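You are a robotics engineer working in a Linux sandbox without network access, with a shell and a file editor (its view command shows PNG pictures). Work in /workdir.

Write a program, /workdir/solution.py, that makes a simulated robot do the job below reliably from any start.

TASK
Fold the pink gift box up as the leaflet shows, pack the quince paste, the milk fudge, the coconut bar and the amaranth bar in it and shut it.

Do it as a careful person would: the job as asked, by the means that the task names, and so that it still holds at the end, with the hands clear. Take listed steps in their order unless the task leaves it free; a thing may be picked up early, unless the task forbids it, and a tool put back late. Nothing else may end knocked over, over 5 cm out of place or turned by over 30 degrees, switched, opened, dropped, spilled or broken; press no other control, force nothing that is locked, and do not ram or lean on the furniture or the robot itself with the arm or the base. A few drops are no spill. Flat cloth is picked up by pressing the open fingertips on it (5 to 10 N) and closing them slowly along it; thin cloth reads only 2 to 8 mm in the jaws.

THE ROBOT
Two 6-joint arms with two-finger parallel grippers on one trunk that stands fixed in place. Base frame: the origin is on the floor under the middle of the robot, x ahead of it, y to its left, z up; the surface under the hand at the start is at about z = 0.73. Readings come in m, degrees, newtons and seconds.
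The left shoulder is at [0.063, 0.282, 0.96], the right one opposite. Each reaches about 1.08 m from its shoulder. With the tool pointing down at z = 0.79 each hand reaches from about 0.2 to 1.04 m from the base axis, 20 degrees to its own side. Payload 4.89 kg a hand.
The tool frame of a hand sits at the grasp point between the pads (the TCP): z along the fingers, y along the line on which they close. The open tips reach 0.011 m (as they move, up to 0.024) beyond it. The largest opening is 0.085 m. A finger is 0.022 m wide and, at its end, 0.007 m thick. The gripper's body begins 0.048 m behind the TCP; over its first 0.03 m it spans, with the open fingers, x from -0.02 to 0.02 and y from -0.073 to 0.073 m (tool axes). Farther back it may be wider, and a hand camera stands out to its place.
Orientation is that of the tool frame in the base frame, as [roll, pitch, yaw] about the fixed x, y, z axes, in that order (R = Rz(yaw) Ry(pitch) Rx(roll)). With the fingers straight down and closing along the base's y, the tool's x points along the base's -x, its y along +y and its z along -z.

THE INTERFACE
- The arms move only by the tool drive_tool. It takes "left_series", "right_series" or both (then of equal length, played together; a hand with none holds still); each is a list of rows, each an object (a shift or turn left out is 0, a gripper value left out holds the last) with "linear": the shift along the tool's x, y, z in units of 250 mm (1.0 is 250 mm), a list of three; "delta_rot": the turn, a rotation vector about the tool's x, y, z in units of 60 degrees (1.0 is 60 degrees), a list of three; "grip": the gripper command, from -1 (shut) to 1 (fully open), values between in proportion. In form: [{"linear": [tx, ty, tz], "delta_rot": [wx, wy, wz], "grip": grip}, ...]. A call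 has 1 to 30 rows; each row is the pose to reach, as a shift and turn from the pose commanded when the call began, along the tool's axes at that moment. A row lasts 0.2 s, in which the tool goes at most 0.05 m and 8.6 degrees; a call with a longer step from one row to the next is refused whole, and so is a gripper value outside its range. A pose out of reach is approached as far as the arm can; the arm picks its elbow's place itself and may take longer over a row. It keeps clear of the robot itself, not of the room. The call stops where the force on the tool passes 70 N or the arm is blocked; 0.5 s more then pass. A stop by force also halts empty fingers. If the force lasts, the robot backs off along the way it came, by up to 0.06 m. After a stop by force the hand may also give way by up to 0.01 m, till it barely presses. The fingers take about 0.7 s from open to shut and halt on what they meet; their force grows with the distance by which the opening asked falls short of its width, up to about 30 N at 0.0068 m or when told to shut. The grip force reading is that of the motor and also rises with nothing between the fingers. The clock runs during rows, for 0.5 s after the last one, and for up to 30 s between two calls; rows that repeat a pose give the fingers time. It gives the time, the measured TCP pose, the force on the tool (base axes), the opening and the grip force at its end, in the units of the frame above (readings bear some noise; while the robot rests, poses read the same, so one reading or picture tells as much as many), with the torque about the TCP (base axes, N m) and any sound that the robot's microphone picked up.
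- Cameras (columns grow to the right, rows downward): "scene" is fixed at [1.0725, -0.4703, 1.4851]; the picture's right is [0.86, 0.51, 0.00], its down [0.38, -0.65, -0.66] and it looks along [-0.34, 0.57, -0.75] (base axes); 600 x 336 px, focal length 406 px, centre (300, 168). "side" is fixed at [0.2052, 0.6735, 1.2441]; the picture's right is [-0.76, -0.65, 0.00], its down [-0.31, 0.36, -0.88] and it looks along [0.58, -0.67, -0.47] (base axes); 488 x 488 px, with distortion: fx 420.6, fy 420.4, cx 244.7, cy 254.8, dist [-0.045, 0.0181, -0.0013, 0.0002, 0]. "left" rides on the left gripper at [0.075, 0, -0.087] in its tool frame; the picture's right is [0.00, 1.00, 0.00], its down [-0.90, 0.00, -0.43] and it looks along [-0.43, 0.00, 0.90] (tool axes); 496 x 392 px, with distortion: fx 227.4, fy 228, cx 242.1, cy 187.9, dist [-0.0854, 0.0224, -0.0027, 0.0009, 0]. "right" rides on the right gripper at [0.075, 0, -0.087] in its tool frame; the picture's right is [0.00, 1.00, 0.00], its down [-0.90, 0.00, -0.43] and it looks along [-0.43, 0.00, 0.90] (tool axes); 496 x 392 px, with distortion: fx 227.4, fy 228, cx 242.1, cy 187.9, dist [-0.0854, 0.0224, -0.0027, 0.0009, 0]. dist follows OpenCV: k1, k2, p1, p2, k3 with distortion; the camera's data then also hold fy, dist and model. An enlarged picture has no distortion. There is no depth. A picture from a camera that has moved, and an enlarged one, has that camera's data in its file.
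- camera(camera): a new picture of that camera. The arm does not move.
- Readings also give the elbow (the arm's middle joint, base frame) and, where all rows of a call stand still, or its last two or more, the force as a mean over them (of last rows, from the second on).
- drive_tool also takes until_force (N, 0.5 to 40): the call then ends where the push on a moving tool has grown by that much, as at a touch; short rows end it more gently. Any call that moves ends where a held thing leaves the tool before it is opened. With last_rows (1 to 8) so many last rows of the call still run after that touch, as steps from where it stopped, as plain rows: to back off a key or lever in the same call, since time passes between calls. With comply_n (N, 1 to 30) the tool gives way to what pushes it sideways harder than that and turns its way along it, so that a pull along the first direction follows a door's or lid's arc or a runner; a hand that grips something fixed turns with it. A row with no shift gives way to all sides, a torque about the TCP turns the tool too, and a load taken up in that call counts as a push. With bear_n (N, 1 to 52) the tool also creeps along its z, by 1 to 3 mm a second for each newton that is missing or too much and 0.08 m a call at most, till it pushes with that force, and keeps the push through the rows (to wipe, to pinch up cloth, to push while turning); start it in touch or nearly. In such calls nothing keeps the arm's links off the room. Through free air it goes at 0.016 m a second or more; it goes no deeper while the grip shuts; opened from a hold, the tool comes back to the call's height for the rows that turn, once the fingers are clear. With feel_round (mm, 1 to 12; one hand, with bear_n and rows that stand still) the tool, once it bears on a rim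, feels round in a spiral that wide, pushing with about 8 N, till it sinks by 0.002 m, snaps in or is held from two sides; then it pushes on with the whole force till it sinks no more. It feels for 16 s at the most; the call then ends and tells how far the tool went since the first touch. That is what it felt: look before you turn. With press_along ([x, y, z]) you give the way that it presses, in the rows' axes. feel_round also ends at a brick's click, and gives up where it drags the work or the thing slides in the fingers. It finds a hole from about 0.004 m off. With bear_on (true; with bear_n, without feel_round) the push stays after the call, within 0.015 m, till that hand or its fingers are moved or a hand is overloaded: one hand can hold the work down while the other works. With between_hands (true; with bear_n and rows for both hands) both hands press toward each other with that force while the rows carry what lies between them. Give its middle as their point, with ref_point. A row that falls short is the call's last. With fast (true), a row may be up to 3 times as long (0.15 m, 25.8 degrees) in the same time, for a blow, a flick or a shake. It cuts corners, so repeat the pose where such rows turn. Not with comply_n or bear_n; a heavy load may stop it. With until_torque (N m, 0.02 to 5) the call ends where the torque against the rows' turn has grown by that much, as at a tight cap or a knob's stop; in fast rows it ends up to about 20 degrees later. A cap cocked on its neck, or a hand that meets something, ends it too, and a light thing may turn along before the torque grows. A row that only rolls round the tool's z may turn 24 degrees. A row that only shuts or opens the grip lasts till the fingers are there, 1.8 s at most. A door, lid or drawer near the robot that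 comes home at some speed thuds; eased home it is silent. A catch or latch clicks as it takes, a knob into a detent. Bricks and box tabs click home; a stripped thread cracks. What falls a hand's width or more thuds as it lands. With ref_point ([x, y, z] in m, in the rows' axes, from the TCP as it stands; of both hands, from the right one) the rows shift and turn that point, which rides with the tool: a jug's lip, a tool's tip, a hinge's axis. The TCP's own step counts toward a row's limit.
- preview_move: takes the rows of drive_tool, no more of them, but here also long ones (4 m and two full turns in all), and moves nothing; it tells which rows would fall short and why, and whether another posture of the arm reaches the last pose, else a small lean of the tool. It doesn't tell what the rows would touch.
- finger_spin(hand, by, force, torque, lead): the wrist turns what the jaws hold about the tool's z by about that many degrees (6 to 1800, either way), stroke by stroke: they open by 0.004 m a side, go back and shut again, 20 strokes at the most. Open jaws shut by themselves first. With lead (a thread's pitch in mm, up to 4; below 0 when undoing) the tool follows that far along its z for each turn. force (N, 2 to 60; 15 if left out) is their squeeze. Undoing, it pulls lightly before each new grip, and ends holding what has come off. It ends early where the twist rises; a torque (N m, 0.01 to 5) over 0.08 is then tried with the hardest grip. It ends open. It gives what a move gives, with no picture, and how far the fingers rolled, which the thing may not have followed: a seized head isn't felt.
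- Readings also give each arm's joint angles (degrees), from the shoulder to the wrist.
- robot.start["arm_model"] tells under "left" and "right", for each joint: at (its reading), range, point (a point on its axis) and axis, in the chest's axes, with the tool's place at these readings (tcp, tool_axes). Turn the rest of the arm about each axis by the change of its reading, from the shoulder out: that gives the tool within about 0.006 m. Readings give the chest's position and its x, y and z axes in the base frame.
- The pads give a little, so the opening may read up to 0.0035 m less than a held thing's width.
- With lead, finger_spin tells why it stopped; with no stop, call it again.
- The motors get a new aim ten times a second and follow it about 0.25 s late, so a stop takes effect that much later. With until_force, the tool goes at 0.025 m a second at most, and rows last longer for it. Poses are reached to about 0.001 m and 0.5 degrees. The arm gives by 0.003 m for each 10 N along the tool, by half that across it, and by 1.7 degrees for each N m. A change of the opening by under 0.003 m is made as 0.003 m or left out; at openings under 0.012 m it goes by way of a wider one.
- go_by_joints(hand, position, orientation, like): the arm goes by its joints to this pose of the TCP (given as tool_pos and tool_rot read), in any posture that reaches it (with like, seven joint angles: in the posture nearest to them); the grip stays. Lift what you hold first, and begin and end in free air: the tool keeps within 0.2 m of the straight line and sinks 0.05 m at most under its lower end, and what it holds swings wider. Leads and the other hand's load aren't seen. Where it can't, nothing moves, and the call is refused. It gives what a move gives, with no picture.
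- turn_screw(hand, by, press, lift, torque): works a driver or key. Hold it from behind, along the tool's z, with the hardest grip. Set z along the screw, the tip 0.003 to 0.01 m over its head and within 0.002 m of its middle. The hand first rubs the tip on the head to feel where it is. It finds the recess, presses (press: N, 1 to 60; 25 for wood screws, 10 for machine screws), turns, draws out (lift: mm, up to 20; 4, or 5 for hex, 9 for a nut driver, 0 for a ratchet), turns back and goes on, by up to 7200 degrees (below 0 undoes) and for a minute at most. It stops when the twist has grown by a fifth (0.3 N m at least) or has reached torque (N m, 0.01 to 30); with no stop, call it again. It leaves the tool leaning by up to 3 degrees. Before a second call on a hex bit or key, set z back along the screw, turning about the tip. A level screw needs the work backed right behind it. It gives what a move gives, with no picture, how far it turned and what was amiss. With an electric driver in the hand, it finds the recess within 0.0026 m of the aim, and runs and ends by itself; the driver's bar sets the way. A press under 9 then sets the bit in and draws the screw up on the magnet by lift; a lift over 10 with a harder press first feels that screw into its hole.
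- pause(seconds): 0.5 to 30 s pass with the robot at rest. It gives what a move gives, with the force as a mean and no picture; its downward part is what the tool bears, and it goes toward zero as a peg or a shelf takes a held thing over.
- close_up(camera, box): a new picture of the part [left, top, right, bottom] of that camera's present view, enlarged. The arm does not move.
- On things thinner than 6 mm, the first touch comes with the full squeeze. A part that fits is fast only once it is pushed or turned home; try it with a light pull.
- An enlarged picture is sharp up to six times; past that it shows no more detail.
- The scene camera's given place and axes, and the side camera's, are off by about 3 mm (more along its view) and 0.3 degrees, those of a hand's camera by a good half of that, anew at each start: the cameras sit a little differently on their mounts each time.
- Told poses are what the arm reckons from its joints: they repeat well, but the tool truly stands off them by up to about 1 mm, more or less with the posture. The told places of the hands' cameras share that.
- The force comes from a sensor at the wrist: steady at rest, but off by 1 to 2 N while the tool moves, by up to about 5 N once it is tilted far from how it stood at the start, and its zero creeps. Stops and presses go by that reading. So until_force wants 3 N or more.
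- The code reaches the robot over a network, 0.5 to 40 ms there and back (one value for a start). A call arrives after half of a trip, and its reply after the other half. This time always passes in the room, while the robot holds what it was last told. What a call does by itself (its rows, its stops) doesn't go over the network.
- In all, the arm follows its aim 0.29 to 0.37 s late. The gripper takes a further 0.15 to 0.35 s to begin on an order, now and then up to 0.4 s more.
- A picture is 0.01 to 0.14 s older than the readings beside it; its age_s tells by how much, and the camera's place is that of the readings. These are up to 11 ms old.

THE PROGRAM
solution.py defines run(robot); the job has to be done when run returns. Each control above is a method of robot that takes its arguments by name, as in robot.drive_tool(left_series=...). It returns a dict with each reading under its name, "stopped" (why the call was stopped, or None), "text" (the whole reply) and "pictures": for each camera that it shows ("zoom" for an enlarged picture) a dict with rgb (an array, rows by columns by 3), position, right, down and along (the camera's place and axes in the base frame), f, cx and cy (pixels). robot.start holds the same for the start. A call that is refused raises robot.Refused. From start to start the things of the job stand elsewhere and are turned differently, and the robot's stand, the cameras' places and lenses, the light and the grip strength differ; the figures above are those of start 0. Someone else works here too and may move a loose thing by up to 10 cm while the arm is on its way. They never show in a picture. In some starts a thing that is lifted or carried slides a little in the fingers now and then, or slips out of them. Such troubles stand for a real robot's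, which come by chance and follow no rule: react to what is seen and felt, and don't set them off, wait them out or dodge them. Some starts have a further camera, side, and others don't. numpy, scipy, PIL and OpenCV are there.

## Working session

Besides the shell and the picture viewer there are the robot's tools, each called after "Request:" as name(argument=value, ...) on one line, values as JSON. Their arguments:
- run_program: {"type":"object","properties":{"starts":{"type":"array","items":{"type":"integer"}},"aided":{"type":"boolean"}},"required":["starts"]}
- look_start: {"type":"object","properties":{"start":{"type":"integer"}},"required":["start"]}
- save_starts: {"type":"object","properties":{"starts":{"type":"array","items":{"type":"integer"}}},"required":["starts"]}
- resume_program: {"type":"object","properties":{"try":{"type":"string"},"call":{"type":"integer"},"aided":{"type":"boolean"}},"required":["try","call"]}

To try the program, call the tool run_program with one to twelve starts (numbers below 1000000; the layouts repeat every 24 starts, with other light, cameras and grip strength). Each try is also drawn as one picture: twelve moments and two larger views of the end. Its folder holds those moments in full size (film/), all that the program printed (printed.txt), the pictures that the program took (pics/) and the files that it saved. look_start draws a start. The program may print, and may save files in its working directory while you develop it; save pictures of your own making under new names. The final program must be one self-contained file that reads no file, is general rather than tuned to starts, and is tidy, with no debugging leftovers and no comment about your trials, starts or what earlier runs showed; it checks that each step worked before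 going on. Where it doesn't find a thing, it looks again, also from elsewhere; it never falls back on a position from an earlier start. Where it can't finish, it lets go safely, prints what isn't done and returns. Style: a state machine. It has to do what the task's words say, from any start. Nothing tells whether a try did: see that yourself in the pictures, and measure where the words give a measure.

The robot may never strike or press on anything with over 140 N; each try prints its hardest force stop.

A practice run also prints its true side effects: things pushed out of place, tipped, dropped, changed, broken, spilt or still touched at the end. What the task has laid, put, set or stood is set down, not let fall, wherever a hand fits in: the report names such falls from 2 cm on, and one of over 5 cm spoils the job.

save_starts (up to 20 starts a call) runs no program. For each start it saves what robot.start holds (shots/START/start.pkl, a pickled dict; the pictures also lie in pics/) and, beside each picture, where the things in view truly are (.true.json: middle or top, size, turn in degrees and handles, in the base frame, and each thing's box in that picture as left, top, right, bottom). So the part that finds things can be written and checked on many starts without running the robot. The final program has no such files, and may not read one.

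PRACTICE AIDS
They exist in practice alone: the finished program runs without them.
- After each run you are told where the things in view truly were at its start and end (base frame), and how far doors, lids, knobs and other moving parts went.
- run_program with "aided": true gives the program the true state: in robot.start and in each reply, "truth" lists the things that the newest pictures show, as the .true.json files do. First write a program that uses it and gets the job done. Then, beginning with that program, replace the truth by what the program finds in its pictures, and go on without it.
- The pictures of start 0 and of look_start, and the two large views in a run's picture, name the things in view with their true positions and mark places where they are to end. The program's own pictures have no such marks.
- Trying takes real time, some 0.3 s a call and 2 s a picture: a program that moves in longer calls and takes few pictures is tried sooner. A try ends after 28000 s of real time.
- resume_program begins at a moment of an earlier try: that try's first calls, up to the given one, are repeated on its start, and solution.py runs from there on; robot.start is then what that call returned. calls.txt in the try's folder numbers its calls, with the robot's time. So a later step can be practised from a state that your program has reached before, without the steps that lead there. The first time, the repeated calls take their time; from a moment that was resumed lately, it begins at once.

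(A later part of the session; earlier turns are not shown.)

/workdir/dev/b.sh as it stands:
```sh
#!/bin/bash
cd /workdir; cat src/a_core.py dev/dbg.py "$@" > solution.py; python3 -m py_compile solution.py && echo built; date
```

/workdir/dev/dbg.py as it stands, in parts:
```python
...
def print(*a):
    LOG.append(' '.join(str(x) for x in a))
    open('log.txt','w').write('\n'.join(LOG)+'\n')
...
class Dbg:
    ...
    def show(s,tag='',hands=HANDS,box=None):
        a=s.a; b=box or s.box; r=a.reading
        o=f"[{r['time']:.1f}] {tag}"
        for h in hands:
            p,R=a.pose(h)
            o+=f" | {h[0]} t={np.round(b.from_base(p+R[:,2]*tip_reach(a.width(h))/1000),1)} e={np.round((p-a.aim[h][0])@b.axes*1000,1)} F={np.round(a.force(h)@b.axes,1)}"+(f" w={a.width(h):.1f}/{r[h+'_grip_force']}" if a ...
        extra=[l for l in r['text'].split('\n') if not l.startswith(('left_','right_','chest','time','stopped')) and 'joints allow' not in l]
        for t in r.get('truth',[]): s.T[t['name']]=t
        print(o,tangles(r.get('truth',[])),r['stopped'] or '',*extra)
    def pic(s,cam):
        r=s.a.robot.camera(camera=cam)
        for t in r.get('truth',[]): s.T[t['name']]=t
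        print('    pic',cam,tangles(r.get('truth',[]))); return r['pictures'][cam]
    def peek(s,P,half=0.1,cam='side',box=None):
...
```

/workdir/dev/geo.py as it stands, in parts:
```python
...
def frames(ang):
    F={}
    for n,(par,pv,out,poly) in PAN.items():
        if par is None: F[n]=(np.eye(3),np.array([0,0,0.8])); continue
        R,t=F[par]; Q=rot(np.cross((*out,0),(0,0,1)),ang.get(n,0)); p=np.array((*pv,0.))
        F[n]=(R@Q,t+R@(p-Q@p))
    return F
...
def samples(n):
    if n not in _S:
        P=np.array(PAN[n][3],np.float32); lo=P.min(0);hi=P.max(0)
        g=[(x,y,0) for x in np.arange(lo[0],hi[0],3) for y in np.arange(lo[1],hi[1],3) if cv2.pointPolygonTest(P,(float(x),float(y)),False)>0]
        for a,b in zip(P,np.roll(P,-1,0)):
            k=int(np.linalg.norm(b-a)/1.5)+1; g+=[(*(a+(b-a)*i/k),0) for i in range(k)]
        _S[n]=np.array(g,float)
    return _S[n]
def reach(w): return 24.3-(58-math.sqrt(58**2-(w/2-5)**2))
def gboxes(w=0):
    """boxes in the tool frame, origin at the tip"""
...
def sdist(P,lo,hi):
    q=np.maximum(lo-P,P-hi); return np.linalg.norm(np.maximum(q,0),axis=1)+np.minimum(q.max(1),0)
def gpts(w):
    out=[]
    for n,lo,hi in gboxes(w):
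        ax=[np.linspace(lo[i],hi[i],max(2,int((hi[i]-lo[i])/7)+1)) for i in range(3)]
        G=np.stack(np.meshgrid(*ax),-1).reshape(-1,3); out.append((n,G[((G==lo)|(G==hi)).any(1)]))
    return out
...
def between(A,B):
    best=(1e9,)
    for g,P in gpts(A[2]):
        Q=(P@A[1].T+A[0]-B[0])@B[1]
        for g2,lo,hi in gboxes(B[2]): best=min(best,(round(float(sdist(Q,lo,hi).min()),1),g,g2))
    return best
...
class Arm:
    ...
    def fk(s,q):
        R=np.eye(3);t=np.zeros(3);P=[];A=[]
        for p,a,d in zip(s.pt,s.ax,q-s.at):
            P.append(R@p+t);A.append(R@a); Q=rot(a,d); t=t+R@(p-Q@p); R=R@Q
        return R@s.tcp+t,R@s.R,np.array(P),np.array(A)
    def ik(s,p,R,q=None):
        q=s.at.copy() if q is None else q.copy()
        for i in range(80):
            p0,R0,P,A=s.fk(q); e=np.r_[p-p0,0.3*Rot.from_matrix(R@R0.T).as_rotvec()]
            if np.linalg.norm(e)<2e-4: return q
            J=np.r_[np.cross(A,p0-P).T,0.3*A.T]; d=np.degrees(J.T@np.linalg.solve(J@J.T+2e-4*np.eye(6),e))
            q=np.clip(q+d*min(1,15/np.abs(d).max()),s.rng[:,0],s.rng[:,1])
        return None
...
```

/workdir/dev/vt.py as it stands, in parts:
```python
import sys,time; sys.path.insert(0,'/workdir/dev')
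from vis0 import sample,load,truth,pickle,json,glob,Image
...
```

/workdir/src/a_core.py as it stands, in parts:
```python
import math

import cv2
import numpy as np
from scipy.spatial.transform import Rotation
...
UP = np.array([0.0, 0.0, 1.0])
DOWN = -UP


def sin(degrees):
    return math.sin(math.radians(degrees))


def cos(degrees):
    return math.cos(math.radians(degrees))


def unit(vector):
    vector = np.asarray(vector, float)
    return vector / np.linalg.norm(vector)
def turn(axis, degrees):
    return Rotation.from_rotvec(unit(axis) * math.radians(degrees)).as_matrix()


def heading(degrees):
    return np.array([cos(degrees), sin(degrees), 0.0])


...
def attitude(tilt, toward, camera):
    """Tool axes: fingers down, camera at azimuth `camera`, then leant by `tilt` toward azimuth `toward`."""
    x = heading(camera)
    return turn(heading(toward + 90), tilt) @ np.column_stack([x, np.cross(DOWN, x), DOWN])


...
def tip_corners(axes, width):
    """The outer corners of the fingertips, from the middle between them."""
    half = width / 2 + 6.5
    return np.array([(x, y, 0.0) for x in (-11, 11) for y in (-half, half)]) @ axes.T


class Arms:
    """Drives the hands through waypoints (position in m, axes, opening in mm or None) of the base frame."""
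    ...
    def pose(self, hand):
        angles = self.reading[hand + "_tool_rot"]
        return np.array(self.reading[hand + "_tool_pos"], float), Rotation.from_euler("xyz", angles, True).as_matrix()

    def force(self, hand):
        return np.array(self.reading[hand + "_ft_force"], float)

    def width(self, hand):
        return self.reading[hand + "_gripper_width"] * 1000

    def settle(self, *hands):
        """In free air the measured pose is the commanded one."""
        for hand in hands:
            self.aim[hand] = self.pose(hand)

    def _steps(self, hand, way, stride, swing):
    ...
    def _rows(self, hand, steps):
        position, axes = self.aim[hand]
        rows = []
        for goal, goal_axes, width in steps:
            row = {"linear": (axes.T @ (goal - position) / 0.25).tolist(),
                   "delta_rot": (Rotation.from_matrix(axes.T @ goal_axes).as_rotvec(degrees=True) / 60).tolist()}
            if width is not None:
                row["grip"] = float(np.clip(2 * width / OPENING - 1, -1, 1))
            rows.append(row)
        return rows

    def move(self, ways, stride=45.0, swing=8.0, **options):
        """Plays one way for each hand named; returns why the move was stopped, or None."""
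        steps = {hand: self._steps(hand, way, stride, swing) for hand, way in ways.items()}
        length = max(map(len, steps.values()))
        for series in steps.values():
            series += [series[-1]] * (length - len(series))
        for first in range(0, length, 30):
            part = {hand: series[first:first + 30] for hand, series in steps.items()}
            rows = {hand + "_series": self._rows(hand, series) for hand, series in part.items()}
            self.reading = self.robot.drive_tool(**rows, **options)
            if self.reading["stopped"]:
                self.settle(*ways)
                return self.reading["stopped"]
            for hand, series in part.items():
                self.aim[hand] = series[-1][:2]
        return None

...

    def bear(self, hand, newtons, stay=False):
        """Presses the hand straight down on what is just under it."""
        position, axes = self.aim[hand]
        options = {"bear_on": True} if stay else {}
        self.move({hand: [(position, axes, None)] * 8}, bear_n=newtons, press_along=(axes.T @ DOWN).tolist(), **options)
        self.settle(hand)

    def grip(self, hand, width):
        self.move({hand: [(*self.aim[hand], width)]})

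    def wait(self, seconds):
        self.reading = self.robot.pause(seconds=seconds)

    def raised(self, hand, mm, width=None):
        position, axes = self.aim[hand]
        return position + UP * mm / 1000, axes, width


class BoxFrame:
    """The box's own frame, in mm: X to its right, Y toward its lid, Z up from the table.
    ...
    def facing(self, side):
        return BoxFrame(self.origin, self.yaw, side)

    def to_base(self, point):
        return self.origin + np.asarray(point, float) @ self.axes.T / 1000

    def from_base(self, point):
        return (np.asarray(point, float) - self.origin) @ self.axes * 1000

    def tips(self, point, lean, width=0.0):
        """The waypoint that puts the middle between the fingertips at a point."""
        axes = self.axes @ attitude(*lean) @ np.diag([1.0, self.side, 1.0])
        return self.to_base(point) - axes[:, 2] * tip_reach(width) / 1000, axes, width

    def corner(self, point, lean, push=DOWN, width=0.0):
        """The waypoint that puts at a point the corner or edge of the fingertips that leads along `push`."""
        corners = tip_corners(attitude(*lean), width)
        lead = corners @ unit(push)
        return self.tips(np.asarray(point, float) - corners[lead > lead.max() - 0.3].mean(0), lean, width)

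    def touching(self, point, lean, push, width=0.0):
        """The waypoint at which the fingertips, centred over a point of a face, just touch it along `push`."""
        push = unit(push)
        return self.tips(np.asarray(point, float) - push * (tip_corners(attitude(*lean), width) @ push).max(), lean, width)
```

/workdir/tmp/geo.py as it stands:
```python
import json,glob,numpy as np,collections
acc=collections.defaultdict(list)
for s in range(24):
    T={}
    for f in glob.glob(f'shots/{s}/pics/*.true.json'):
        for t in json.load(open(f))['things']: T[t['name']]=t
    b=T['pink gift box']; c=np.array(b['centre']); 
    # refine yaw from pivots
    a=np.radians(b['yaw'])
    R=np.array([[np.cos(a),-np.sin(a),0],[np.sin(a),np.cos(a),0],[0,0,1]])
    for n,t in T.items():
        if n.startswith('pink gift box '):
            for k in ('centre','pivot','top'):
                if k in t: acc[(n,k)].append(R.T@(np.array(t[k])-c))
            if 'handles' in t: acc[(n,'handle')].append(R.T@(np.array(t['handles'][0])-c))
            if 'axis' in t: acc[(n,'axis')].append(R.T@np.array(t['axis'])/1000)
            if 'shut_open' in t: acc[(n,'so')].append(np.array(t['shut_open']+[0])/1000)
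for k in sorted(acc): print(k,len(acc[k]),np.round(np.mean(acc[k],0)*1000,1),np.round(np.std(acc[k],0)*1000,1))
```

View /workdir/tmp/a.png

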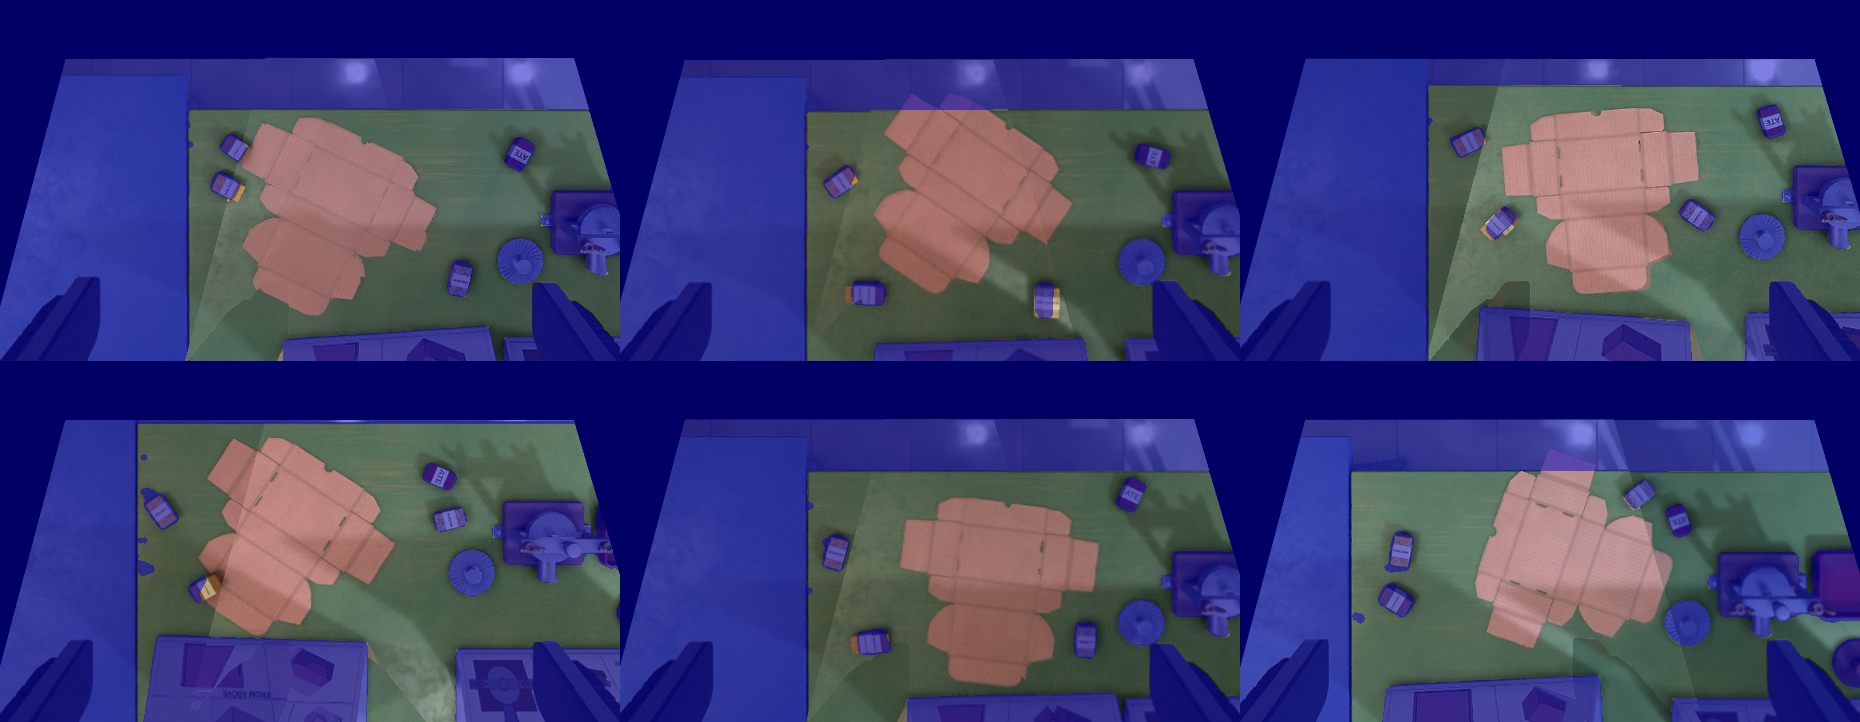

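```bash
cd /workdir; cat runs/*/log.txt runs/*/printed.txt 2>/dev/null | grep -o -E "stopped in row.*|heard:.*|the held.*" | sed -E 's/[0-9]+(\.[0-9]+)?/N/g' | cut -c1-260 | sort | uniq -c | sort -rn | head -20; cat dev/e9.py | head -50; grep -h "astride\|shut \|eased\|pressed\|under\|\] 90\|\] 85" runs/03[345]_start7/log.txt | cut -c1-260
```

```text
      2 stopped in row N (right hand): the force on the tool changed by as much as was asked; the commanded pose now lies on the row's line, as far along as the tool got
      2 stopped in row N (right hand): the force on the tool changed by as muc
      2 stopped in row N (right hand): the force on the tool changed by as mu
      2 stopped in row N (left hand): the force on the tool changed by as much as was asked; the commanded pose now lies on the row's line, as far along as the tool got
      2 stopped in row N (left hand): the force on the tool changed by as much
      2 heard: click, click
      1 stopped in row N (right hand): the held thing left the tool; the commanded pose is now the measured one stops so far: N, the hardest at N N
      1 stopped in row N (right hand): the held thing left the tool; the commanded pose is now the measured one
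      1 stopped in row N (right hand): the force on the tool passed its limit at N N (the readings are from after the stop); the commanded pose is now the measured one stops so far: N, the hardest at N N
      1 stopped in row N (right hand): the arm was blocked; the commanded pose is now the measured one the right forearm leant on something, up to N N stops so far: N
      1 stopped in row N (left hand): the force on the tool changed by as muc
def run(robot):
    g=X(robot); g.frame_from_truth()
    RL=lean(8,180,-90); RR=lean(8,0,-90)
    a=(-112,20); b=(112,20)
    g.move(left=[g.P((*a,90),RL)+(-1,),g.P((*a,6),RL)],right=[g.P((*b,90),RR)+(-1,),g.P((*b,6),RR)])
    g.bear('left',12); g.bear('right',12)
    c0,B0=g.c,g.B; c1=np.array([0.585,-0.08,0.73]); yaw0=math.degrees(math.atan2(B0[1,0],B0[0,0])); dy=-90-yaw0
    way={}
    for h in HANDS:
        p,R=g.cmd[h]
        way[h]=[(c0+(c1-c0)*k+rot((0,0,1),dy*k)@(p-c0),rot((0,0,1),dy*k)@R) for k in np.linspace(0,1,16)[1:]]
    g.move(**way,bear_n=12); g.show('dragged')
    g.move(**{h:[(g.pose(h)[0]+[0,0,0.15],g.pose(h)[1])] for h in HANDS if g.sync(h) is None}); 
    [g.sync(h) for h in HANDS]
    T=g.snap('left','right','side'); g.c,g.B=truth_box(T); print(g.c,math.degrees(math.atan2(g.B[1,0],g.B[0,0])))
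    R=lean(35,-70,-70); H=lean(20,180,-90)
    def at(th,r=40,X=35):
        n=np.array([0,sind(th),cosd(th)])
        return g.P(np.array([X,-53.4-r*cosd(th),0.8+r*sind(th)])-0.8*n,R,(0,1,0.3))
    g.fly('right',[g.P((100,-150,100),R),g.P((35,-125,-25),R,(0,1,.3))])
    g.hold('left',-35,20,H,25)
    g.peek((0,-50,20),0.1)
    g.go('right',[at(t) for t in (-35,-20,0,15,30,45,60,75,90)],step=0.02); g.show('90')
    last=90
    for top in (100,110,120,126):
        g.go('right',[at(t) for t in np.linspace(last,top,5)],step=0.02); g.show(f'at{top}',['right'])
        last=top-45
        g.go('right',[at(t) for t in np.linspace(top,last,5)],step=0.02); g.show('  rest',[])
    g.show('end'); g.pic('right'); g.pic('left'); g.peek((0,-50,20),0.15)
[142.3] under | l t=[208.1 -62.2 -14.3] e=[0. 0. 0.] F=[-1.2 -0.1  1.4] box 592,-79,1,-90 fw=90.1 rfe=92.2 rbe=88 bw=85.2 lfe=93.6 
[145.9] 90 | l t=[115.4  -5.2  75.7] e=[ 0.7 -0.2 -0.1] F=[ 1.5 -0.8  1. ] w=54.1/0.1 box 592,-79,1,-90 liw=6.9 fw=89.9 lwt=8.5 rfe=92.2 low=82.9 llw=-1.1 lfe=93.6 lbe=88.5 rbe=88 
[147.8] 85 | l t=[75.6 -5.5 52.8] e=[0.4 0.6 0.9] F=[0.6 0.1 2.1] w=54.1/0.3 box 592,-79,1,-90 lwt=71.3 liw=12.8 low=90.5 fw=89.9 lfe=93.6 rfe=92.2 lbe=90.9 rbe=88 l=1.9 
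[149.8] astride | l t=[68.1 -5.6 28.7] e=[-0.1  0.4  0.6] F=[0.3 0.2 2.1] w=54.1/0.1 box 592,-79,1,-90 liw=19.7 lwt=101.1 low=90.5 lfe=93.6 lbe=89.9 fw=90 rfe=92.2 llw=-1.1 bw=85.5 rbe=88 
[155.9] shut | l t=[82.5 -5.4 28.2] e=[-0.6  0.6  0.2] F=[-3.8 -0.6  1.1] w=12.5/22.5 box 592,-77,1,-90 lwt=91.3 liw=75.2 low=89.1 lfe=89.4 lbe=89.4 fw=90 rfe=92.2 llw=-1.1 rbe=88 row=0.3 
[157.4] shut | l t=[82.3 -5.8  8.4] e=[1.3 0.2 0.4] F=[2.3 1.1 1.8] w=6.4/22.8 box 592,-80,1,-90 liw=107 low=90 lwt=73.3 lfe=89.5 lbe=89.5 fw=90 rfe=92.2 rbe=87.9 llw=-1.1 
[159.2] eased | l t=[82.6 -6.2  7.7] e=[-0.8 -0.2 -0.3] F=[-0.4  0.   0.5] w=14.4/0.1 box 592,-79,1,-90 liw=97.7 low=89.5 lwt=81.4 lfe=89.5 lbe=89.4 fw=90 rfe=92.2 rbe=87.9 llw=-1.1 
[164.7] pressed | l t=[82.  -6.3 53.4] e=[0. 0. 0.] F=[-0.1 -4.4 14. ] box 592,-79,1,-90 lwt=90.4 fw=89.9 liw=90.1 low=90.2 rfe=92.2 lfe=89.8 lbe=89.7 llw=-1.1 rbe=87.9  heard: click, click
[180.5] under | r t=[207.8 -61.4 -14.6] e=[0. 0. 0.] F=[ 1.5 -0.3  0. ] box 592,-30,1,-90 fw=90 lfe=89.5 lwt=90.4 liw=90.1 low=89.5 lbe=89.4 bw=87.1 
[184.0] 90 | r t=[115.1  -4.6  76.3] e=[0.3 0.4 0.5] F=[ 2.5 -0.5 -0.4] w=54.4/0.1 box 592,-29,1,-90 riw=6.7 fw=90 rwt=7.9 lfe=89.5 lwt=90.4 liw=90 low=89.5 rlw=0.6 row=82.8 rfe=92.1 
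[186.0] 85 | r t=[75.2 -5.8 52.4] e=[-0.1  0.1  0.4] F=[ 1.  -0.3  1.1] w=54.7/0.4 box 592,-29,1,-90 rwt=71.4 riw=12.9 row=90.5 fw=90 rfe=92.1 lfe=89.5 rbe=90.1 lwt=90.4 liw=90 low=89.5 
[189.2] astride | r t=[75.4 -5.8  7.9] e=[0. 0. 0.] F=[-0.9  0.5  1.4] w=22.1/0.8 box 592,-30,1,-90 riw=57.5 row=90.4 rwt=102.9 rfe=91.4 rbe=89.9 fw=90.1 lfe=89.5 lwt=90.4 liw=90 low=89.5 stopped in row 14 (right hand): the held thing left the tool; the comman
[190.9] shut | r t=[83.  -5.7  8.9] e=[0.5 0.2 0.9] F=[0.3 1.2 2.5] w=6.4/23.0 box 592,-30,1,-90 riw=106.5 row=90 rwt=73.9 rfe=89.5 rbe=89.5 fw=90.1 lfe=89.5 lwt=90.4 liw=90 low=89.5 
[192.4] eased | r t=[83.  -6.1  7.8] e=[-0.4 -0.2 -0.2] F=[ 0.6 -0.1 -0.6] w=14.4/0.0 box 592,-30,1,-90 riw=98.4 row=89.5 rwt=80.8 rfe=89.5 rbe=89.5 fw=90.1 lfe=89.5 lwt=90.4 liw=90 low=89.5 
[197.8] pressed | r t=[81.6 -5.4 53.3] e=[0. 0. 0.] F=[ 0.5 -2.6 16.6] box 592,-30,1,-90 rwt=91.6 fw=90 riw=88.8 row=90.2 lfe=89.5 rfe=89.9 rbe=89.7 lwt=90.4 rlw=0.6 liw=90  heard: click, click
```

```bash
cd /workdir; python3 - <<'E'
s=open('src/a_core.py').read()
s=s.replace('import math\n','import math\nimport re\nfrom collections import Counter\n',1)
s=s.replace('''DOWN = -UP
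''','''DOWN = -UP
TABLE_HEIGHT = 0.73
SWEET_HEIGHT = 17.0
DARK = 3.5


class Setback(Exception):
    """A step could not be carried out."""


class Slip(Setback):
    """What a hand was carrying has left it."""
''',1)
i=s.index('    def move(self'); j=s.index('    def bear(self')
s=s[:i]+'''    def move(self, ways, stride=45.0, swing=8.0, carrying=False, **options):
        """Plays one way for each hand named, in rows of at most `stride` mm and `swing` degrees."""
        steps = {hand: self._steps(hand, way, stride, swing) for hand, way in ways.items()}
        length = max(map(len, steps.values()))
        for series in steps.values():
            series += [series[-1]] * (length - len(series))
        for first in range(0, length, 30):
            part = {hand: series[first:first + 30] for hand, series in steps.items()}
            rows = {hand + "_series": self._rows(hand, series) for hand, series in part.items()}
            self.reading = self.robot.drive_tool(**rows, **options)
            stopped = self.reading["stopped"]
            if stopped:
                self.settle(*ways)
                if "left the tool" not in stopped:
                    raise Setback(stopped)
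                if carrying:
                    raise Slip(stopped)
                row = first + int(re.search(r"row (\\d+)", self.reading["text"])[1]) - 1
                return self.move({hand: series[row:] for hand, series in steps.items()}, stride, swing, **options)
            for hand, series in part.items():
                self.aim[hand] = series[-1][:2]

    def fly(self, ways, **options):
        """A move that ends in free air."""
        self.move(ways, **options)
        self.settle(*ways)
        for hand, way in ways.items():
            if np.linalg.norm(self.aim[hand][0] - way[-1][0]) > 0.01:
                raise Setback(f"the {hand} hand fell short")

    def reaches(self, hand, waypoint):
        reply = self.robot.preview_move(**{hand + "_series": self._rows(hand, self._steps(hand, [waypoint], 200, 45))})
        return not re.search(r"[Rr]ows? \\d", reply["text"])

'''+s[j:]
s=s.replace('''    def settle(self''','''    def squeeze(self, hand):
        return self.reading[hand + "_grip_force"]

    def settle(self''')
open('src/a_core.py','w').write(s)
E
cat > src/e_folds.py <<'E'


# The motions that fold the card. Each takes the box's frame as its working hand sees it. A crease keeps only
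# about three fifths of its bend, so free panels are bent far over and held there while the card sets.
SETTING_TIME = 5
PINCH_LEAN, PINCH_X = (28, 180, 180), -32
FLAP_LEAN, FLAP_X = (14, 180, 180), -22
BACKING_LEAN = (35, 120, 100)
# Back wall's angle, lid's angle, place along the lid, X, the hand's lean and its gap from the card.
LID_LIFT = ((10, 7, 121, 61, (52, 5, -90), 10), (18, 14, 121, 61, (52, 8, -90), 10), (27, 21, 121, 60, (52, 15, -90), 9),
            (36, 28, 120, 59, (52, 25, -90), 7), (45, 35, 118, 58, (52, 38, -90), 4), (55, 42, 115, 58, (52, 50, -90), 0),
            (60, 35, 70, 58, (52, 55, -90), 0), (68, 26, 25, 58, (52, 55, -90), 0), (78, 22, 3, 58, (52, 55, -90), 0))
# A panel's angle and the hand's lean at it.
BACK_EAR_LEANS = ((-20, 52, 45, -105), (0, 52, 30, -118), (20, 52, 15, -118), (40, 51, -3, -118), (60, 45, -20, -112),
                  (80, 38, -25, -105), (120, 38, -30, -105), (160, 34, -40, -95))
WING_LEANS = ((-30, 50, 40, -90), (0, 50, 30, -90), (60, 50, -10, -90), (110, 50, -40, -90), (150, 50, -60, -90))


def lean_at(angle, leans):
    angles, *columns = zip(*leans)
    return [np.interp(angle, angles, column) for column in columns]


def press_base(arms, box, x, y, lean):
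    """The holding hand presses the base on the table, and goes on pressing."""
    arms.fly({box.holder: [box.corner((x, y, 22), lean), box.corner((x, y, 6), lean)]})
    arms.bear(box.holder, 25, stay=True)


def release_base(arms, box):
    arms.settle(box.holder)
    arms.fly({box.holder: [arms.raised(box.holder, 12)]}, stride=12)


def behind_lid(box, wall, lid, along, x, lean, gap=0):
    """The waypoint that touches the lid (along > 0) or the back wall from outside, `along` mm from their hinge."""
    angle = wall + lid if along > 0 else wall
    push = np.array([0, -sin(angle), cos(angle)])
    point = np.array([x, HALF_DEPTH + WALL * cos(wall) + along * cos(angle), CARD / 2 + WALL * sin(wall) + along * sin(angle)])
    return box.corner(point - push * (CARD / 2 + gap), lean, push + (-0.05, 0, 0))


def lift_lid(arms, box):
    """Tips the blank over the table's edge so that a finger gets under the lid, and lifts it with the back wall."""
    tipping, under, upward = (46, -110, -110), (52, 5, -90), (-0.3, 0, 1)
    arms.fly({box.holder: [box.corner((-20, -65, 90), tipping), box.corner((-20, -65, 10), tipping)],
              box.worker: [box.corner((130, 228, 120), under, upward), box.corner((100, 228, 22), under, upward)]})
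    arms.move({box.holder: [box.corner((-20, -64, -11), tipping)]}, stride=5)
    arms.fly({box.worker: [box.corner((62, 226, 19), under, upward)]}, stride=20)
    arms.move({box.holder: [box.corner((-20, -65, 10), tipping)]}, stride=8)
    press_base(arms, box, -20, -8, tipping)
    arms.move({box.worker: [behind_lid(box, *station) for station in LID_LIFT]}, stride=30)


def go_behind_lid(arms, box, wall, lid, along):
    arms.fly({box.worker: [box.tips((180, 130, 90), (50, 40, -90)), behind_lid(box, wall, lid, along, 55, (52, 52, -90), 10)]})


def set_back_wall(arms, box):
    def at(angle, gap=0):
        lean = lean_at(angle, ((100, 52, 55, -90), (105, 52, 55, -85), (145, 42, 55, -45)))
        return behind_lid(box, angle, 0, -8, np.interp(angle, (90, 150), (56, 50)), lean, gap)

    arms.move({box.worker: [at(angle) for angle in (90, 105, 120, 135, 147, 158)]}, stride=30)
    arms.wait(SETTING_TIME)
    arms.fly({box.worker: [at(135), at(115), at(95), at(80, 12), box.tips((140, 115, 95), (45, 40, -90))]}, stride=30)


def set_front_wall(arms, box):
    def at(angle):
        push = np.array([0, sin(angle), cos(angle)])
        point = np.array([35, -HALF_DEPTH - 42 * cos(angle), CARD / 2 + 42 * sin(angle)]) - push * CARD / 2
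        return box.corner(point, (np.interp(angle, (90, 150), (35, 12)), -70, -70), push if angle > 40 else (0, 1, 0.3))

    lean = (35, -70, -70)
    arms.fly({box.worker: [box.corner((100, -150, 100), lean), box.corner((35, -125, -25), lean, (0, 1, 0.3))]})
    arms.move({box.worker: [at(angle) for angle in (-35, -20, 0, 15, 30, 45, 60, 75, 90, 105, 120, 135, 146, 156)]}, stride=20)
    arms.wait(SETTING_TIME)
    arms.fly({box.worker: [at(135), at(115), at(95), at(75), box.tips((70, -90, 100), lean)]}, stride=25)


def pinching(box, x, y, z, lean):
    """The waypoint that shuts the jaws on upright card."""
    return *box.tips((x, y, z), lean, 2)[:2], 0


def pinch_front_wall(arms, box):
    arms.fly({box.holder: [box.tips((PINCH_X + dx, y, z), PINCH_LEAN, 30)
                           for dx, y, z in ((-70, -60, 130), (-19, -56, 66), (0, -56, 30))]})
    arms.move({box.holder: [pinching(box, PINCH_X, -HALF_DEPTH, 30, PINCH_LEAN)] * 3})


def release_front_wall(arms, box):
    arms.grip(box.holder, 24)
    arms.fly({box.holder: [box.tips((PINCH_X - 19, -55, 66), PINCH_LEAN, 24), box.tips((-150, -60, 125), PINCH_LEAN, 24)]})


def slide_box(arms, box):
    """Slides the box, held by its front wall, to this pose."""
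    arms.move({box.holder: [pinching(box, PINCH_X, -HALF_DEPTH, 30, PINCH_LEAN)]}, stride=15, swing=4)


def on_ear(box, end, angle, lean, height=7):
    push = np.array([-sin(angle), -end * cos(angle), 0])
    z = height - tip_corners(attitude(*lean), 0)[:, 2].min()
    point = np.array([HALF_WIDTH + 32 * cos(angle), end * (HALF_DEPTH - 32 * sin(angle)), z])
    return box.touching(point - push * CARD / 2, lean, push)


def set_front_ear(arms, box):
    def at(angle, height=7):
        return on_ear(box, -1, angle, (18, angle - 90, -90), height)

    arms.fly({box.worker: [at(-45, 75), at(-45)]})
    arms.move({box.worker: [at(angle) for angle in np.linspace(-45, 160, 12)]}, stride=30)
    arms.wait(SETTING_TIME)
    arms.fly({box.worker: [at(135), at(110), at(90), at(72), at(72, 80)]}, stride=30)


def set_back_ear(arms, box):
    def at(angle):
        return on_ear(box, 1, angle, lean_at(angle, BACK_EAR_LEANS))

    arms.fly({box.worker: [box.tips((190, 20, 100), (45, 20, -90)), box.tips((170, 95, 30), (52, 45, -105)), at(-40)]})
    arms.move({box.worker: [at(angle) for angle in np.linspace(-40, 160, 14)]}, stride=30)
    arms.wait(SETTING_TIME)
    arms.fly({box.worker: [*map(at, (140, 120, 100, 85, 70)), box.tips((150, 0, 80), (40, -20, -100))]}, stride=30)


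def nudge_upright(arms, box, forward):
    """Pushes the lid `forward` degrees, which stands it and the sagged back wall up again."""
    def at(wall, lid, gap=0):
        return behind_lid(box, wall, lid, 25, 55, (52, 50, -90), gap)

    go_behind_lid(arms, box, 75, -20, 25)
    arms.move({box.worker: [at(80, -16), at(92, -12), at(92, forward)]}, stride=8)
    arms.wait(3)
    arms.fly({box.worker: [at(80, -16, 6)]}, stride=8)
    arms.fly({box.worker: [box.tips((180, 130, 90), (50, 40, -90))]})


def inner_finger(box, point, lean, width):
    """The waypoint that puts at a point the tip of the finger nearer to the box's middle."""
    across = attitude(*lean)[:, 1]
    return box.tips(np.asarray(point) + across * np.sign(across[0]) * (width / 2 + 3.2), lean, width)


def wrap_side_wall(arms, box):
    """Lifts the side from below, lays it over the ears and squeezes the inner wall down beside them."""
    y, upright = -6, (0, 0, -90)

    def lifting(angle):
        radius = np.interp(angle, (0, 60), (104, 92))
        point = (85.85 + radius * cos(angle) + 4 * sin(angle), np.interp(angle, (25, 80), (-43, y)),
                 CARD / 2 + radius * sin(angle) - 4 * cos(angle))
        return inner_finger(box, point, (35, np.interp(angle, (25, 80), (-25, -10)), -90), np.interp(angle, (25, 70), (0, 54)))

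    def laying(angle, along=40):
        point = (85.3 - along * sin(angle) + 3 * cos(angle), y, 52.8 + along * cos(angle) + 2 * sin(angle))
        return inner_finger(box, point, lean_at(angle, ((0, 35, -10, -90), (62, 20, 0, -90), (115, 3, 0, -90))), 54)

    arms.fly({box.worker: [inner_finger(box, point, (35, -25, -90), 0) for point in ((210, -62, 70), (205, -62, -13))]})
    arms.move({box.worker: [lifting(angle) for angle in (-5, 0, 12, 25, 34, 43, 52, 61, 70, 80, 90)]}, stride=20)
    arms.move({box.worker: [laying(angle) for angle in (10, 25, 40, 55, 70, 85)]}, stride=15)
    astride = [box.tips((87.5 - width / 2, y, z), upright, width)
               for width, z in ((46, 26), (40, 22), (34, 16), (28, 10), (22, 8), (22, 8))]
    arms.move({box.worker: [laying(100, 43), laying(112, 46), inner_finger(box, (38, y, 28), upright, 54), *astride]}, stride=6)
    arms.move({box.worker: [(*box.tips((82.5, y, 8), upright, 10)[:2], 0)] * 5})
    thickness = arms.width(box.worker)
    arms.move({box.worker: [box.tips((HALF_WIDTH, y, 8), upright, 14)] * 2})
    arms.fly({box.worker: [box.tips((HALF_WIDTH, y, 62), upright, 14)]}, stride=25)
    return thickness


def press_side_wall(arms, box):
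    """Presses on the wall's top to drive its tabs into their slots; tells whether they clicked."""
    upright = (0, 0, -90)
    arms.fly({box.worker: [box.tips((83, -6, 62), upright), box.tips((83, -6, 58), upright)]})
    arms.bear(box.worker, 15)
    clicked = "click" in arms.reading["text"]
    arms.fly({box.worker: [box.tips((83, -6, 80), upright)]})
    return clicked


def pinch_flap(arms, box):
    arms.fly({box.holder: [box.tips((FLAP_X + dx, y, z), FLAP_LEAN, 40)
                           for dx, y, z in ((-140, 10, 240), (-13, 55, 228), (0, 55, 172))]})
    arms.move({box.holder: [pinching(box, FLAP_X, 54.5, 172, FLAP_LEAN)] * 3})


def release_flap(arms, box):
    arms.grip(box.holder, 30)
    arms.fly({box.holder: [box.tips((FLAP_X - 13, 55, 228), FLAP_LEAN, 30), box.tips((-180, 10, 230), (25, 180, -130), 30)]})


def set_wing(arms, box):
    def at(angle):
        lean, push = lean_at(angle, WING_LEANS), np.array([-sin(angle), -cos(angle), 0])
        return box.touching(np.array([77.8 + 30 * cos(angle), 54 - 30 * sin(angle), 116]) - push * CARD / 2, lean, push)

    arms.fly({box.worker: [box.tips((190, 20, 150), (45, 20, -90)), box.tips((170, 95, 125), (50, 40, -90)), at(-30)]})
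    arms.move({box.worker: [at(angle) for angle in np.linspace(-30, 146, 12)]}, stride=30)
    arms.wait(SETTING_TIME)
    arms.fly({box.worker: [*map(at, (125, 100, 80, 65)), box.tips((170, 0, 130), (45, -10, -90))]}, stride=30)


def back_box(arms, box):
    """The holding hand stands behind the back wall, so that the box cannot slide away."""
    arms.fly({box.holder: [box.tips((-180, 60, 140), (35, 160, 130)), box.tips((-110, 120, 90), BACKING_LEAN),
                           box.tips((-12, 90, 55), BACKING_LEAN)]})
    arms.fly({box.holder: [box.corner((8, 54.6, 36), BACKING_LEAN, (0, -1, 0))]}, stride=15)


def leave_back(arms, box):
    arms.fly({box.holder: [box.tips((-20, 90, 55), BACKING_LEAN), box.tips((-120, 120, 90), BACKING_LEAN),
                           box.tips((-200, 60, 170), (25, 160, 180))]})


def set_flap(arms, box):
    """The hand that pinches the flap bends it forward about its crease and lets go."""
    position, axes, _ = pinching(box, FLAP_X, 54.5, 172, FLAP_LEAN)
    crease = box.to_base((0, 54.5, RIM + LID))

    def at(angle, width=None, off=0.0):
        bend = turn(heading(box.yaw), angle)
        return crease + bend @ (position + UP * off - crease), bend @ axes, width

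    arms.move({box.holder: [at(angle) for angle in np.linspace(0, 102, 9)]})
    arms.wait(SETTING_TIME)
    arms.move({box.holder: [at(angle) for angle in (90, 78, 66)]})
    arms.grip(box.holder, 30)
    arms.fly({box.holder: [at(66, 30, 0.05)]})


def tuck_flap(arms, box):
    """The front finger draws the lid down by the flap and steers the flap's edge in behind the front wall."""
    def at(lid, flap, tilt, gap=0):
        along, out = np.array([0, -sin(lid + flap), cos(lid + flap)]), np.array([0, cos(lid + flap), sin(lid + flap)])
        across = np.array([0, cos(tilt), sin(tilt)])
        crease = np.array([0, HALF_DEPTH - LID * sin(lid), RIM + LID * cos(lid)])
        return box.tips(crease + 29 * along + out * (CARD / 2 + gap + max(0, 6.5 * across @ out)) + 19 * across, (tilt, -90, 0), 38)

    arms.fly({box.worker: [at(0, 62, 25, 45), at(0, 58, 15, 6)]})
    arms.move({box.worker: [at(*station) for station in ((3, 68, 15), (15, 74, 18), (30, 82, 22), (45, 92, 26))]}, stride=12)
    arms.move({box.worker: [at(*station) for station in ((55, 106, 28), (61, 114, 28), (65, 111, 28), (69, 106, 28))]}, stride=5)


def press_lid(arms, box):
    """The back finger takes the lid over and presses it home."""
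    def at(lid, tilt):
        out, across = np.array([0, cos(lid), sin(lid)]), np.array([0, cos(tilt), sin(tilt)])
        point = np.array([0, HALF_DEPTH - 73 * sin(lid), RIM + 73 * cos(lid)])
        return box.tips(point + out * (CARD / 2 + max(0, -6.5 * across @ out)) - 19 * across, (tilt, -90, 0), 38)

    arms.move({box.worker: [at(*station) for station in ((71, 20), (75, 8), (81, -4), (87, -10), (91.5, -12))]}, stride=8)
    arms.wait(SETTING_TIME)
    arms.fly({box.worker: [arms.raised(box.worker, 120)]})
E
cat > dev/chk.py <<'E'
"""dry run of the fold motions against the offline geometry: chk.py [limit] [x_e y_e dy]"""
import sys,glob,traceback; sys.path.insert(0,'/workdir/dev')
import geo, numpy as np
from scipy.spatial.transform import Rotation as Rot
for f in sorted(glob.glob('/workdir/src/[a-e]_*.py')): exec(compile(open(f).read(),f,'exec'))
LIM=float(sys.argv[1]) if len(sys.argv)>1 else 6
XE,YE,DY=map(float,sys.argv[2:5]) if len(sys.argv)>4 else (570,-339,335)
CARDCHK=len(sys.argv)<=4
def world(Q):
    """distance of base points (mm) from the furniture"""
    b=lambda lo,hi:geo.sdist(Q,np.array(lo,float),np.array(hi,float))
    return {'table':b((XE,YE,600),(XE+700,YE+1000,730)),'blue':b((XE-75,YE-900,650),(XE+700,YE,731)),'mill':b((XE+160,YE+720,700),(XE+300,YE+900,850)),
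     'disc':b((XE+255,YE+615,700),(XE+345,YE+705,755)),'leaf':((XE+410-Q[:,0])*0.87+(Q[:,2]-730)*0.5)}
LOW=[]
class Fake:
    def __init__(s):
        s.p={'left':np.array([.6,.3,1.05]),'right':np.array([.6,-.3,1.05])}; s.R={h:attitude(0,0,180) for h in s.p}; s.w={h:0. for h in s.p}; s.t=0
        s.ang={}; s.active=(); s.box=None; s.q={h:None for h in s.p}; s.start=s.read(); s.n=0; s.links={}
    def read(s):
        r={'time':s.t,'stopped':None,'text':'','pictures':{}}
        for h in s.p: r.update({h+'_tool_pos':s.p[h].copy(),h+'_tool_rot':Rot.from_matrix(s.R[h]).as_euler('xyz',degrees=True),h+'_ft_force':[0,0,0],h+'_ft_torque':[0,0,0],h+'_gripper_width':s.w[h]/1000,h+'_grip_force':0})
        return r
    def tool(s,h):
        B=turn(UP,s.box.yaw); R=B.T@s.R[h]
        return (B.T@(s.p[h]-s.box.origin)*1000+R[:,2]*geo.reach(s.w[h]),R,s.w[h])
    def drive_tool(s,**kw):
        s.n+=1; ser={h:kw[h+'_series'] for h in s.p if h+'_series' in kw}; p0=dict(s.p);R0=dict(s.R); worst={}
        F=geo.frames(s.ang); C={n:(geo.samples(n)@F[n][0].T+F[n][1])[::2] for n in geo.PAN if n not in s.active and np.abs(F[n][0]-np.eye(3)).max()>1e-6}
        def note(k,v,i):
            if v<worst.get(k,(1e9,))[0]: worst[k]=(v,i)
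        N=len(next(iter(ser.values())))
        for i in range(N):
            pa=dict(s.p);Ra=dict(s.R); pb={};Rb={}
            for h,rows in ser.items():
                row=rows[i]; pb[h]=p0[h]+R0[h]@np.array(row['linear'])*0.25; Rb[h]=R0[h]@Rot.from_rotvec(np.array(row['delta_rot'])*60,degrees=True).as_matrix()
                if 'grip' in row: s.w[h]=(row['grip']+1)*42.5
            k=max(1,int(max(np.linalg.norm(pb[h]-pa[h]) for h in ser)/0.012)) if CARDCHK else 1
            for j in range(1,k+1):
                for h in ser: s.p[h]=pa[h]+(pb[h]-pa[h])*j/k; s.R[h]=Ra[h]@Rot.from_rotvec(Rot.from_matrix(Ra[h].T@Rb[h]).as_rotvec()*j/k).as_matrix()
                for h in ser:
                    tip,R,w=s.tool(h); G=geo.gboxes(w)
                    if CARDCHK:
                      for n,P in C.items():
                        Q=(P-tip)@R
                        if np.abs(Q[:,:2]).max(1).min()>120: continue
                        for g,lo,hi in G: note((h[0],n),geo.sdist(Q,lo,hi).min()-0.8,(i,g))
                    for g,P in geo.gpts(w):
                        Q=s.box.facing(1).to_base(P@R.T+tip)*1000
                        if j==k: LOW.append(np.c_[Q[Q[:,2]<730+60]-(XE+21,YE+DY,730),np.full((Q[:,2]<730+60).sum(),s.n)])
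                        for n,d in world(Q).items():
                            if not(n=='table' and g in('pad','sup') and d.min()>0): note((h[0],n),d.min()-(0 if n=='table' else 10),(i,g))
            if CARDCHK: b=geo.between(s.tool('left'),s.tool('right')); note(('both',''),b[0]-6,(i,b[1],b[2]))
            for h in ser:
                q=geo.ARM[h].ik(s.p[h],s.R[h],s.q[h])
                if q is None: note((h[0],'IK'),-1,(i,)); continue
                s.q[h]=q; P=geo.ARM[h].fk(q)[2]*1000; ax=s.p[h]*1000+s.R[h][:,2]*((P[4]-s.p[h]*1000)@s.R[h][:,2])
                note((h[0],'limit'),min((q-geo.ARM[h].rng[:,0]).min(),(geo.ARM[h].rng[:,1]-q).min()),(i,int(np.minimum(q-geo.ARM[h].rng[:,0],geo.ARM[h].rng[:,1]-q).argmin())))
                note((h[0],'sing'),abs(np.sin(np.radians(q[4])))*57-10,(i,))
                s.links[h]=L=np.vstack([np.linspace(a,b,6) for a,b in((P[2],P[3]),(P[3],P[4]),(P[4],ax))])
                for n,d in world(L).items(): note((h[0],'arm-'+n),d.min()-58-10,(i,int(d.argmin())))
                if C: note((h[0],'arm-card'),np.linalg.norm(s.box.facing(1).from_base(L/1000)[:,None]-np.vstack(list(C.values()))[::9],axis=2).min()-58,(i,))
            if len(s.links)==2: note(('arms',''),np.linalg.norm(s.links['left'][:,None]-s.links['right'],axis=2).min()-116-10,(i,))
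        s.t+=0.2*N+0.5
        bad=[f"{k[0]}:{k[1]} {v[0]:.0f}{v[1]}" for k,v in worst.items() if v[0]<LIM]
        if bad:
            fr=[f for f in traceback.extract_stack() if '/src/' in f.filename and f.name not in('move','fly','grip','bear','run')]
            print(f"{s.n} {'/'.join(f'{f.name}:{f.lineno}' for f in fr)} N={N}",'; '.join(bad).replace("'",''))
        return s.read()
    def pause(s,seconds): s.t+=seconds; return s.read()
fake=Fake(); a=Arms(fake); fake.box=b=BoxFrame(((XE+21)/1000,(YE+DY)/1000,.73),-90); L=b.facing(-1)
def st(bb,*active,**ang):
    m=lambda n:n.replace('*','R' if bb.side>0 else 'L').replace('_','R' if bb.side>0 else 'L')
    fake.active=[m(n) for n in active]; fake.ang.update({m(k):v for k,v in ang.items()})
def look(bb): a.fly({bb.worker:[bb.tips((190,10,180),(33,0,-90))]})
exec(open('/workdir/dev/seq.py').read())
print('calls',fake.n,'time',round(fake.t)); np.save('/tmp/low.npy',np.vstack(LOW))
E
cat > dev/seq.py <<'E'
lift_lid(a,b); set_back_wall(a,b); st(b,back=85); look(b)
release_base(a,b); press_base(a,b,-40,12,(25,180,-90)); set_front_wall(a,b); st(b,front=85); look(b)
st(b,'front'); pinch_front_wall(a,L); st(b,front=90); release_base(a,b); a.fly({'left':[L.tips((90,0,110),(25,0,-90))]})
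for bb in (L,b):
    st(bb,'fear*'); set_front_ear(a,bb); st(bb,'bear*',fear_=90); set_back_ear(a,bb); st(bb,bear_=90); look(bb)
    if bb is L: st(b,'front'); pinch_front_wall(a,b); release_front_wall(a,L)
st(b,'back','lid','flap','wing*'); nudge_upright(a,b,18); st(b,back=86,lid=2); look(b)
for bb in (b,L):
    st(bb,'fear*','bear*'); wrap_side_wall(a,bb); press_side_wall(a,bb); st(bb,outer_=90,top_=90,inner_=90); look(bb)
    if bb is b: st(b,'front'); pinch_front_wall(a,L); release_front_wall(a,b)
st(b,*geo.PAN); fake.box=b=BoxFrame(b.origin+(0.079,0,0),-90); L=b.facing(-1); slide_box(a,L); st(b,'front',back=90,lid=0); release_front_wall(a,L)
look(b)
for bb in (L,b):
    st(bb,'flap'); pinch_flap(a,bb); st(bb,'flap','wing*'); set_wing(a,bb); st(bb,'flap',wing_=84); look(bb)
    if bb is L: release_flap(a,bb)
back_box(a,L); set_flap(a,b); st(b,flap=58)
st(b,'lid','flap','wingR','wingL'); tuck_flap(a,L); leave_back(a,L); press_lid(a,L); look(L)
E
time python3 dev/chk.py 5
```

```text
12 press_base:26 N=8 l:lid -4(7, box); l:wingL -5(7, box); l:flap 4(6, box)
13 press_base:27 N=8 l:lid -4(0, box); l:wingL -5(0, box)
20 release_base:32 N=1 l:lid -4(0, box); l:wingL -4(0, box)
21  N=3 l:lid -0(0, box); l:wingL -1(0, box)
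23 set_front_ear:115 N=12 l:lid -0(10, box); l:wingL -1(10, box); l:flap 2(11, wrist)
24 set_front_ear:117 N=7 l:lid 5(0, box); l:wingL 1(0, box)
26 set_back_ear:125 N=19 l:fearL 4(17, link)
27 set_back_ear:127 N=8 l:fearL 3(0, link)
34 set_front_ear:115 N=12 r:lid -0(11, box); r:wingR -1(10, box); r:flap 2(11, wrist)
35 set_front_ear:117 N=7 r:lid 5(0, box); r:wingR 1(0, box)
37 set_back_ear:125 N=19 r:fearR 3(17, link)
38 set_back_ear:127 N=8 r:fearR 3(0, link)
90 back_box:211 N=3 r:back 1(2, pad)
91 set_flap:228 N=17 l:arm-table -29(16, 5)
92 set_flap:230 N=6 l:arm-table -8(0, 5)
97 tuck_flap:245 N=12 l:front 5(11, pad)
calls 101 time 260
real	0m23.809s
user	0m23.717s
sys	0m0.124s
```

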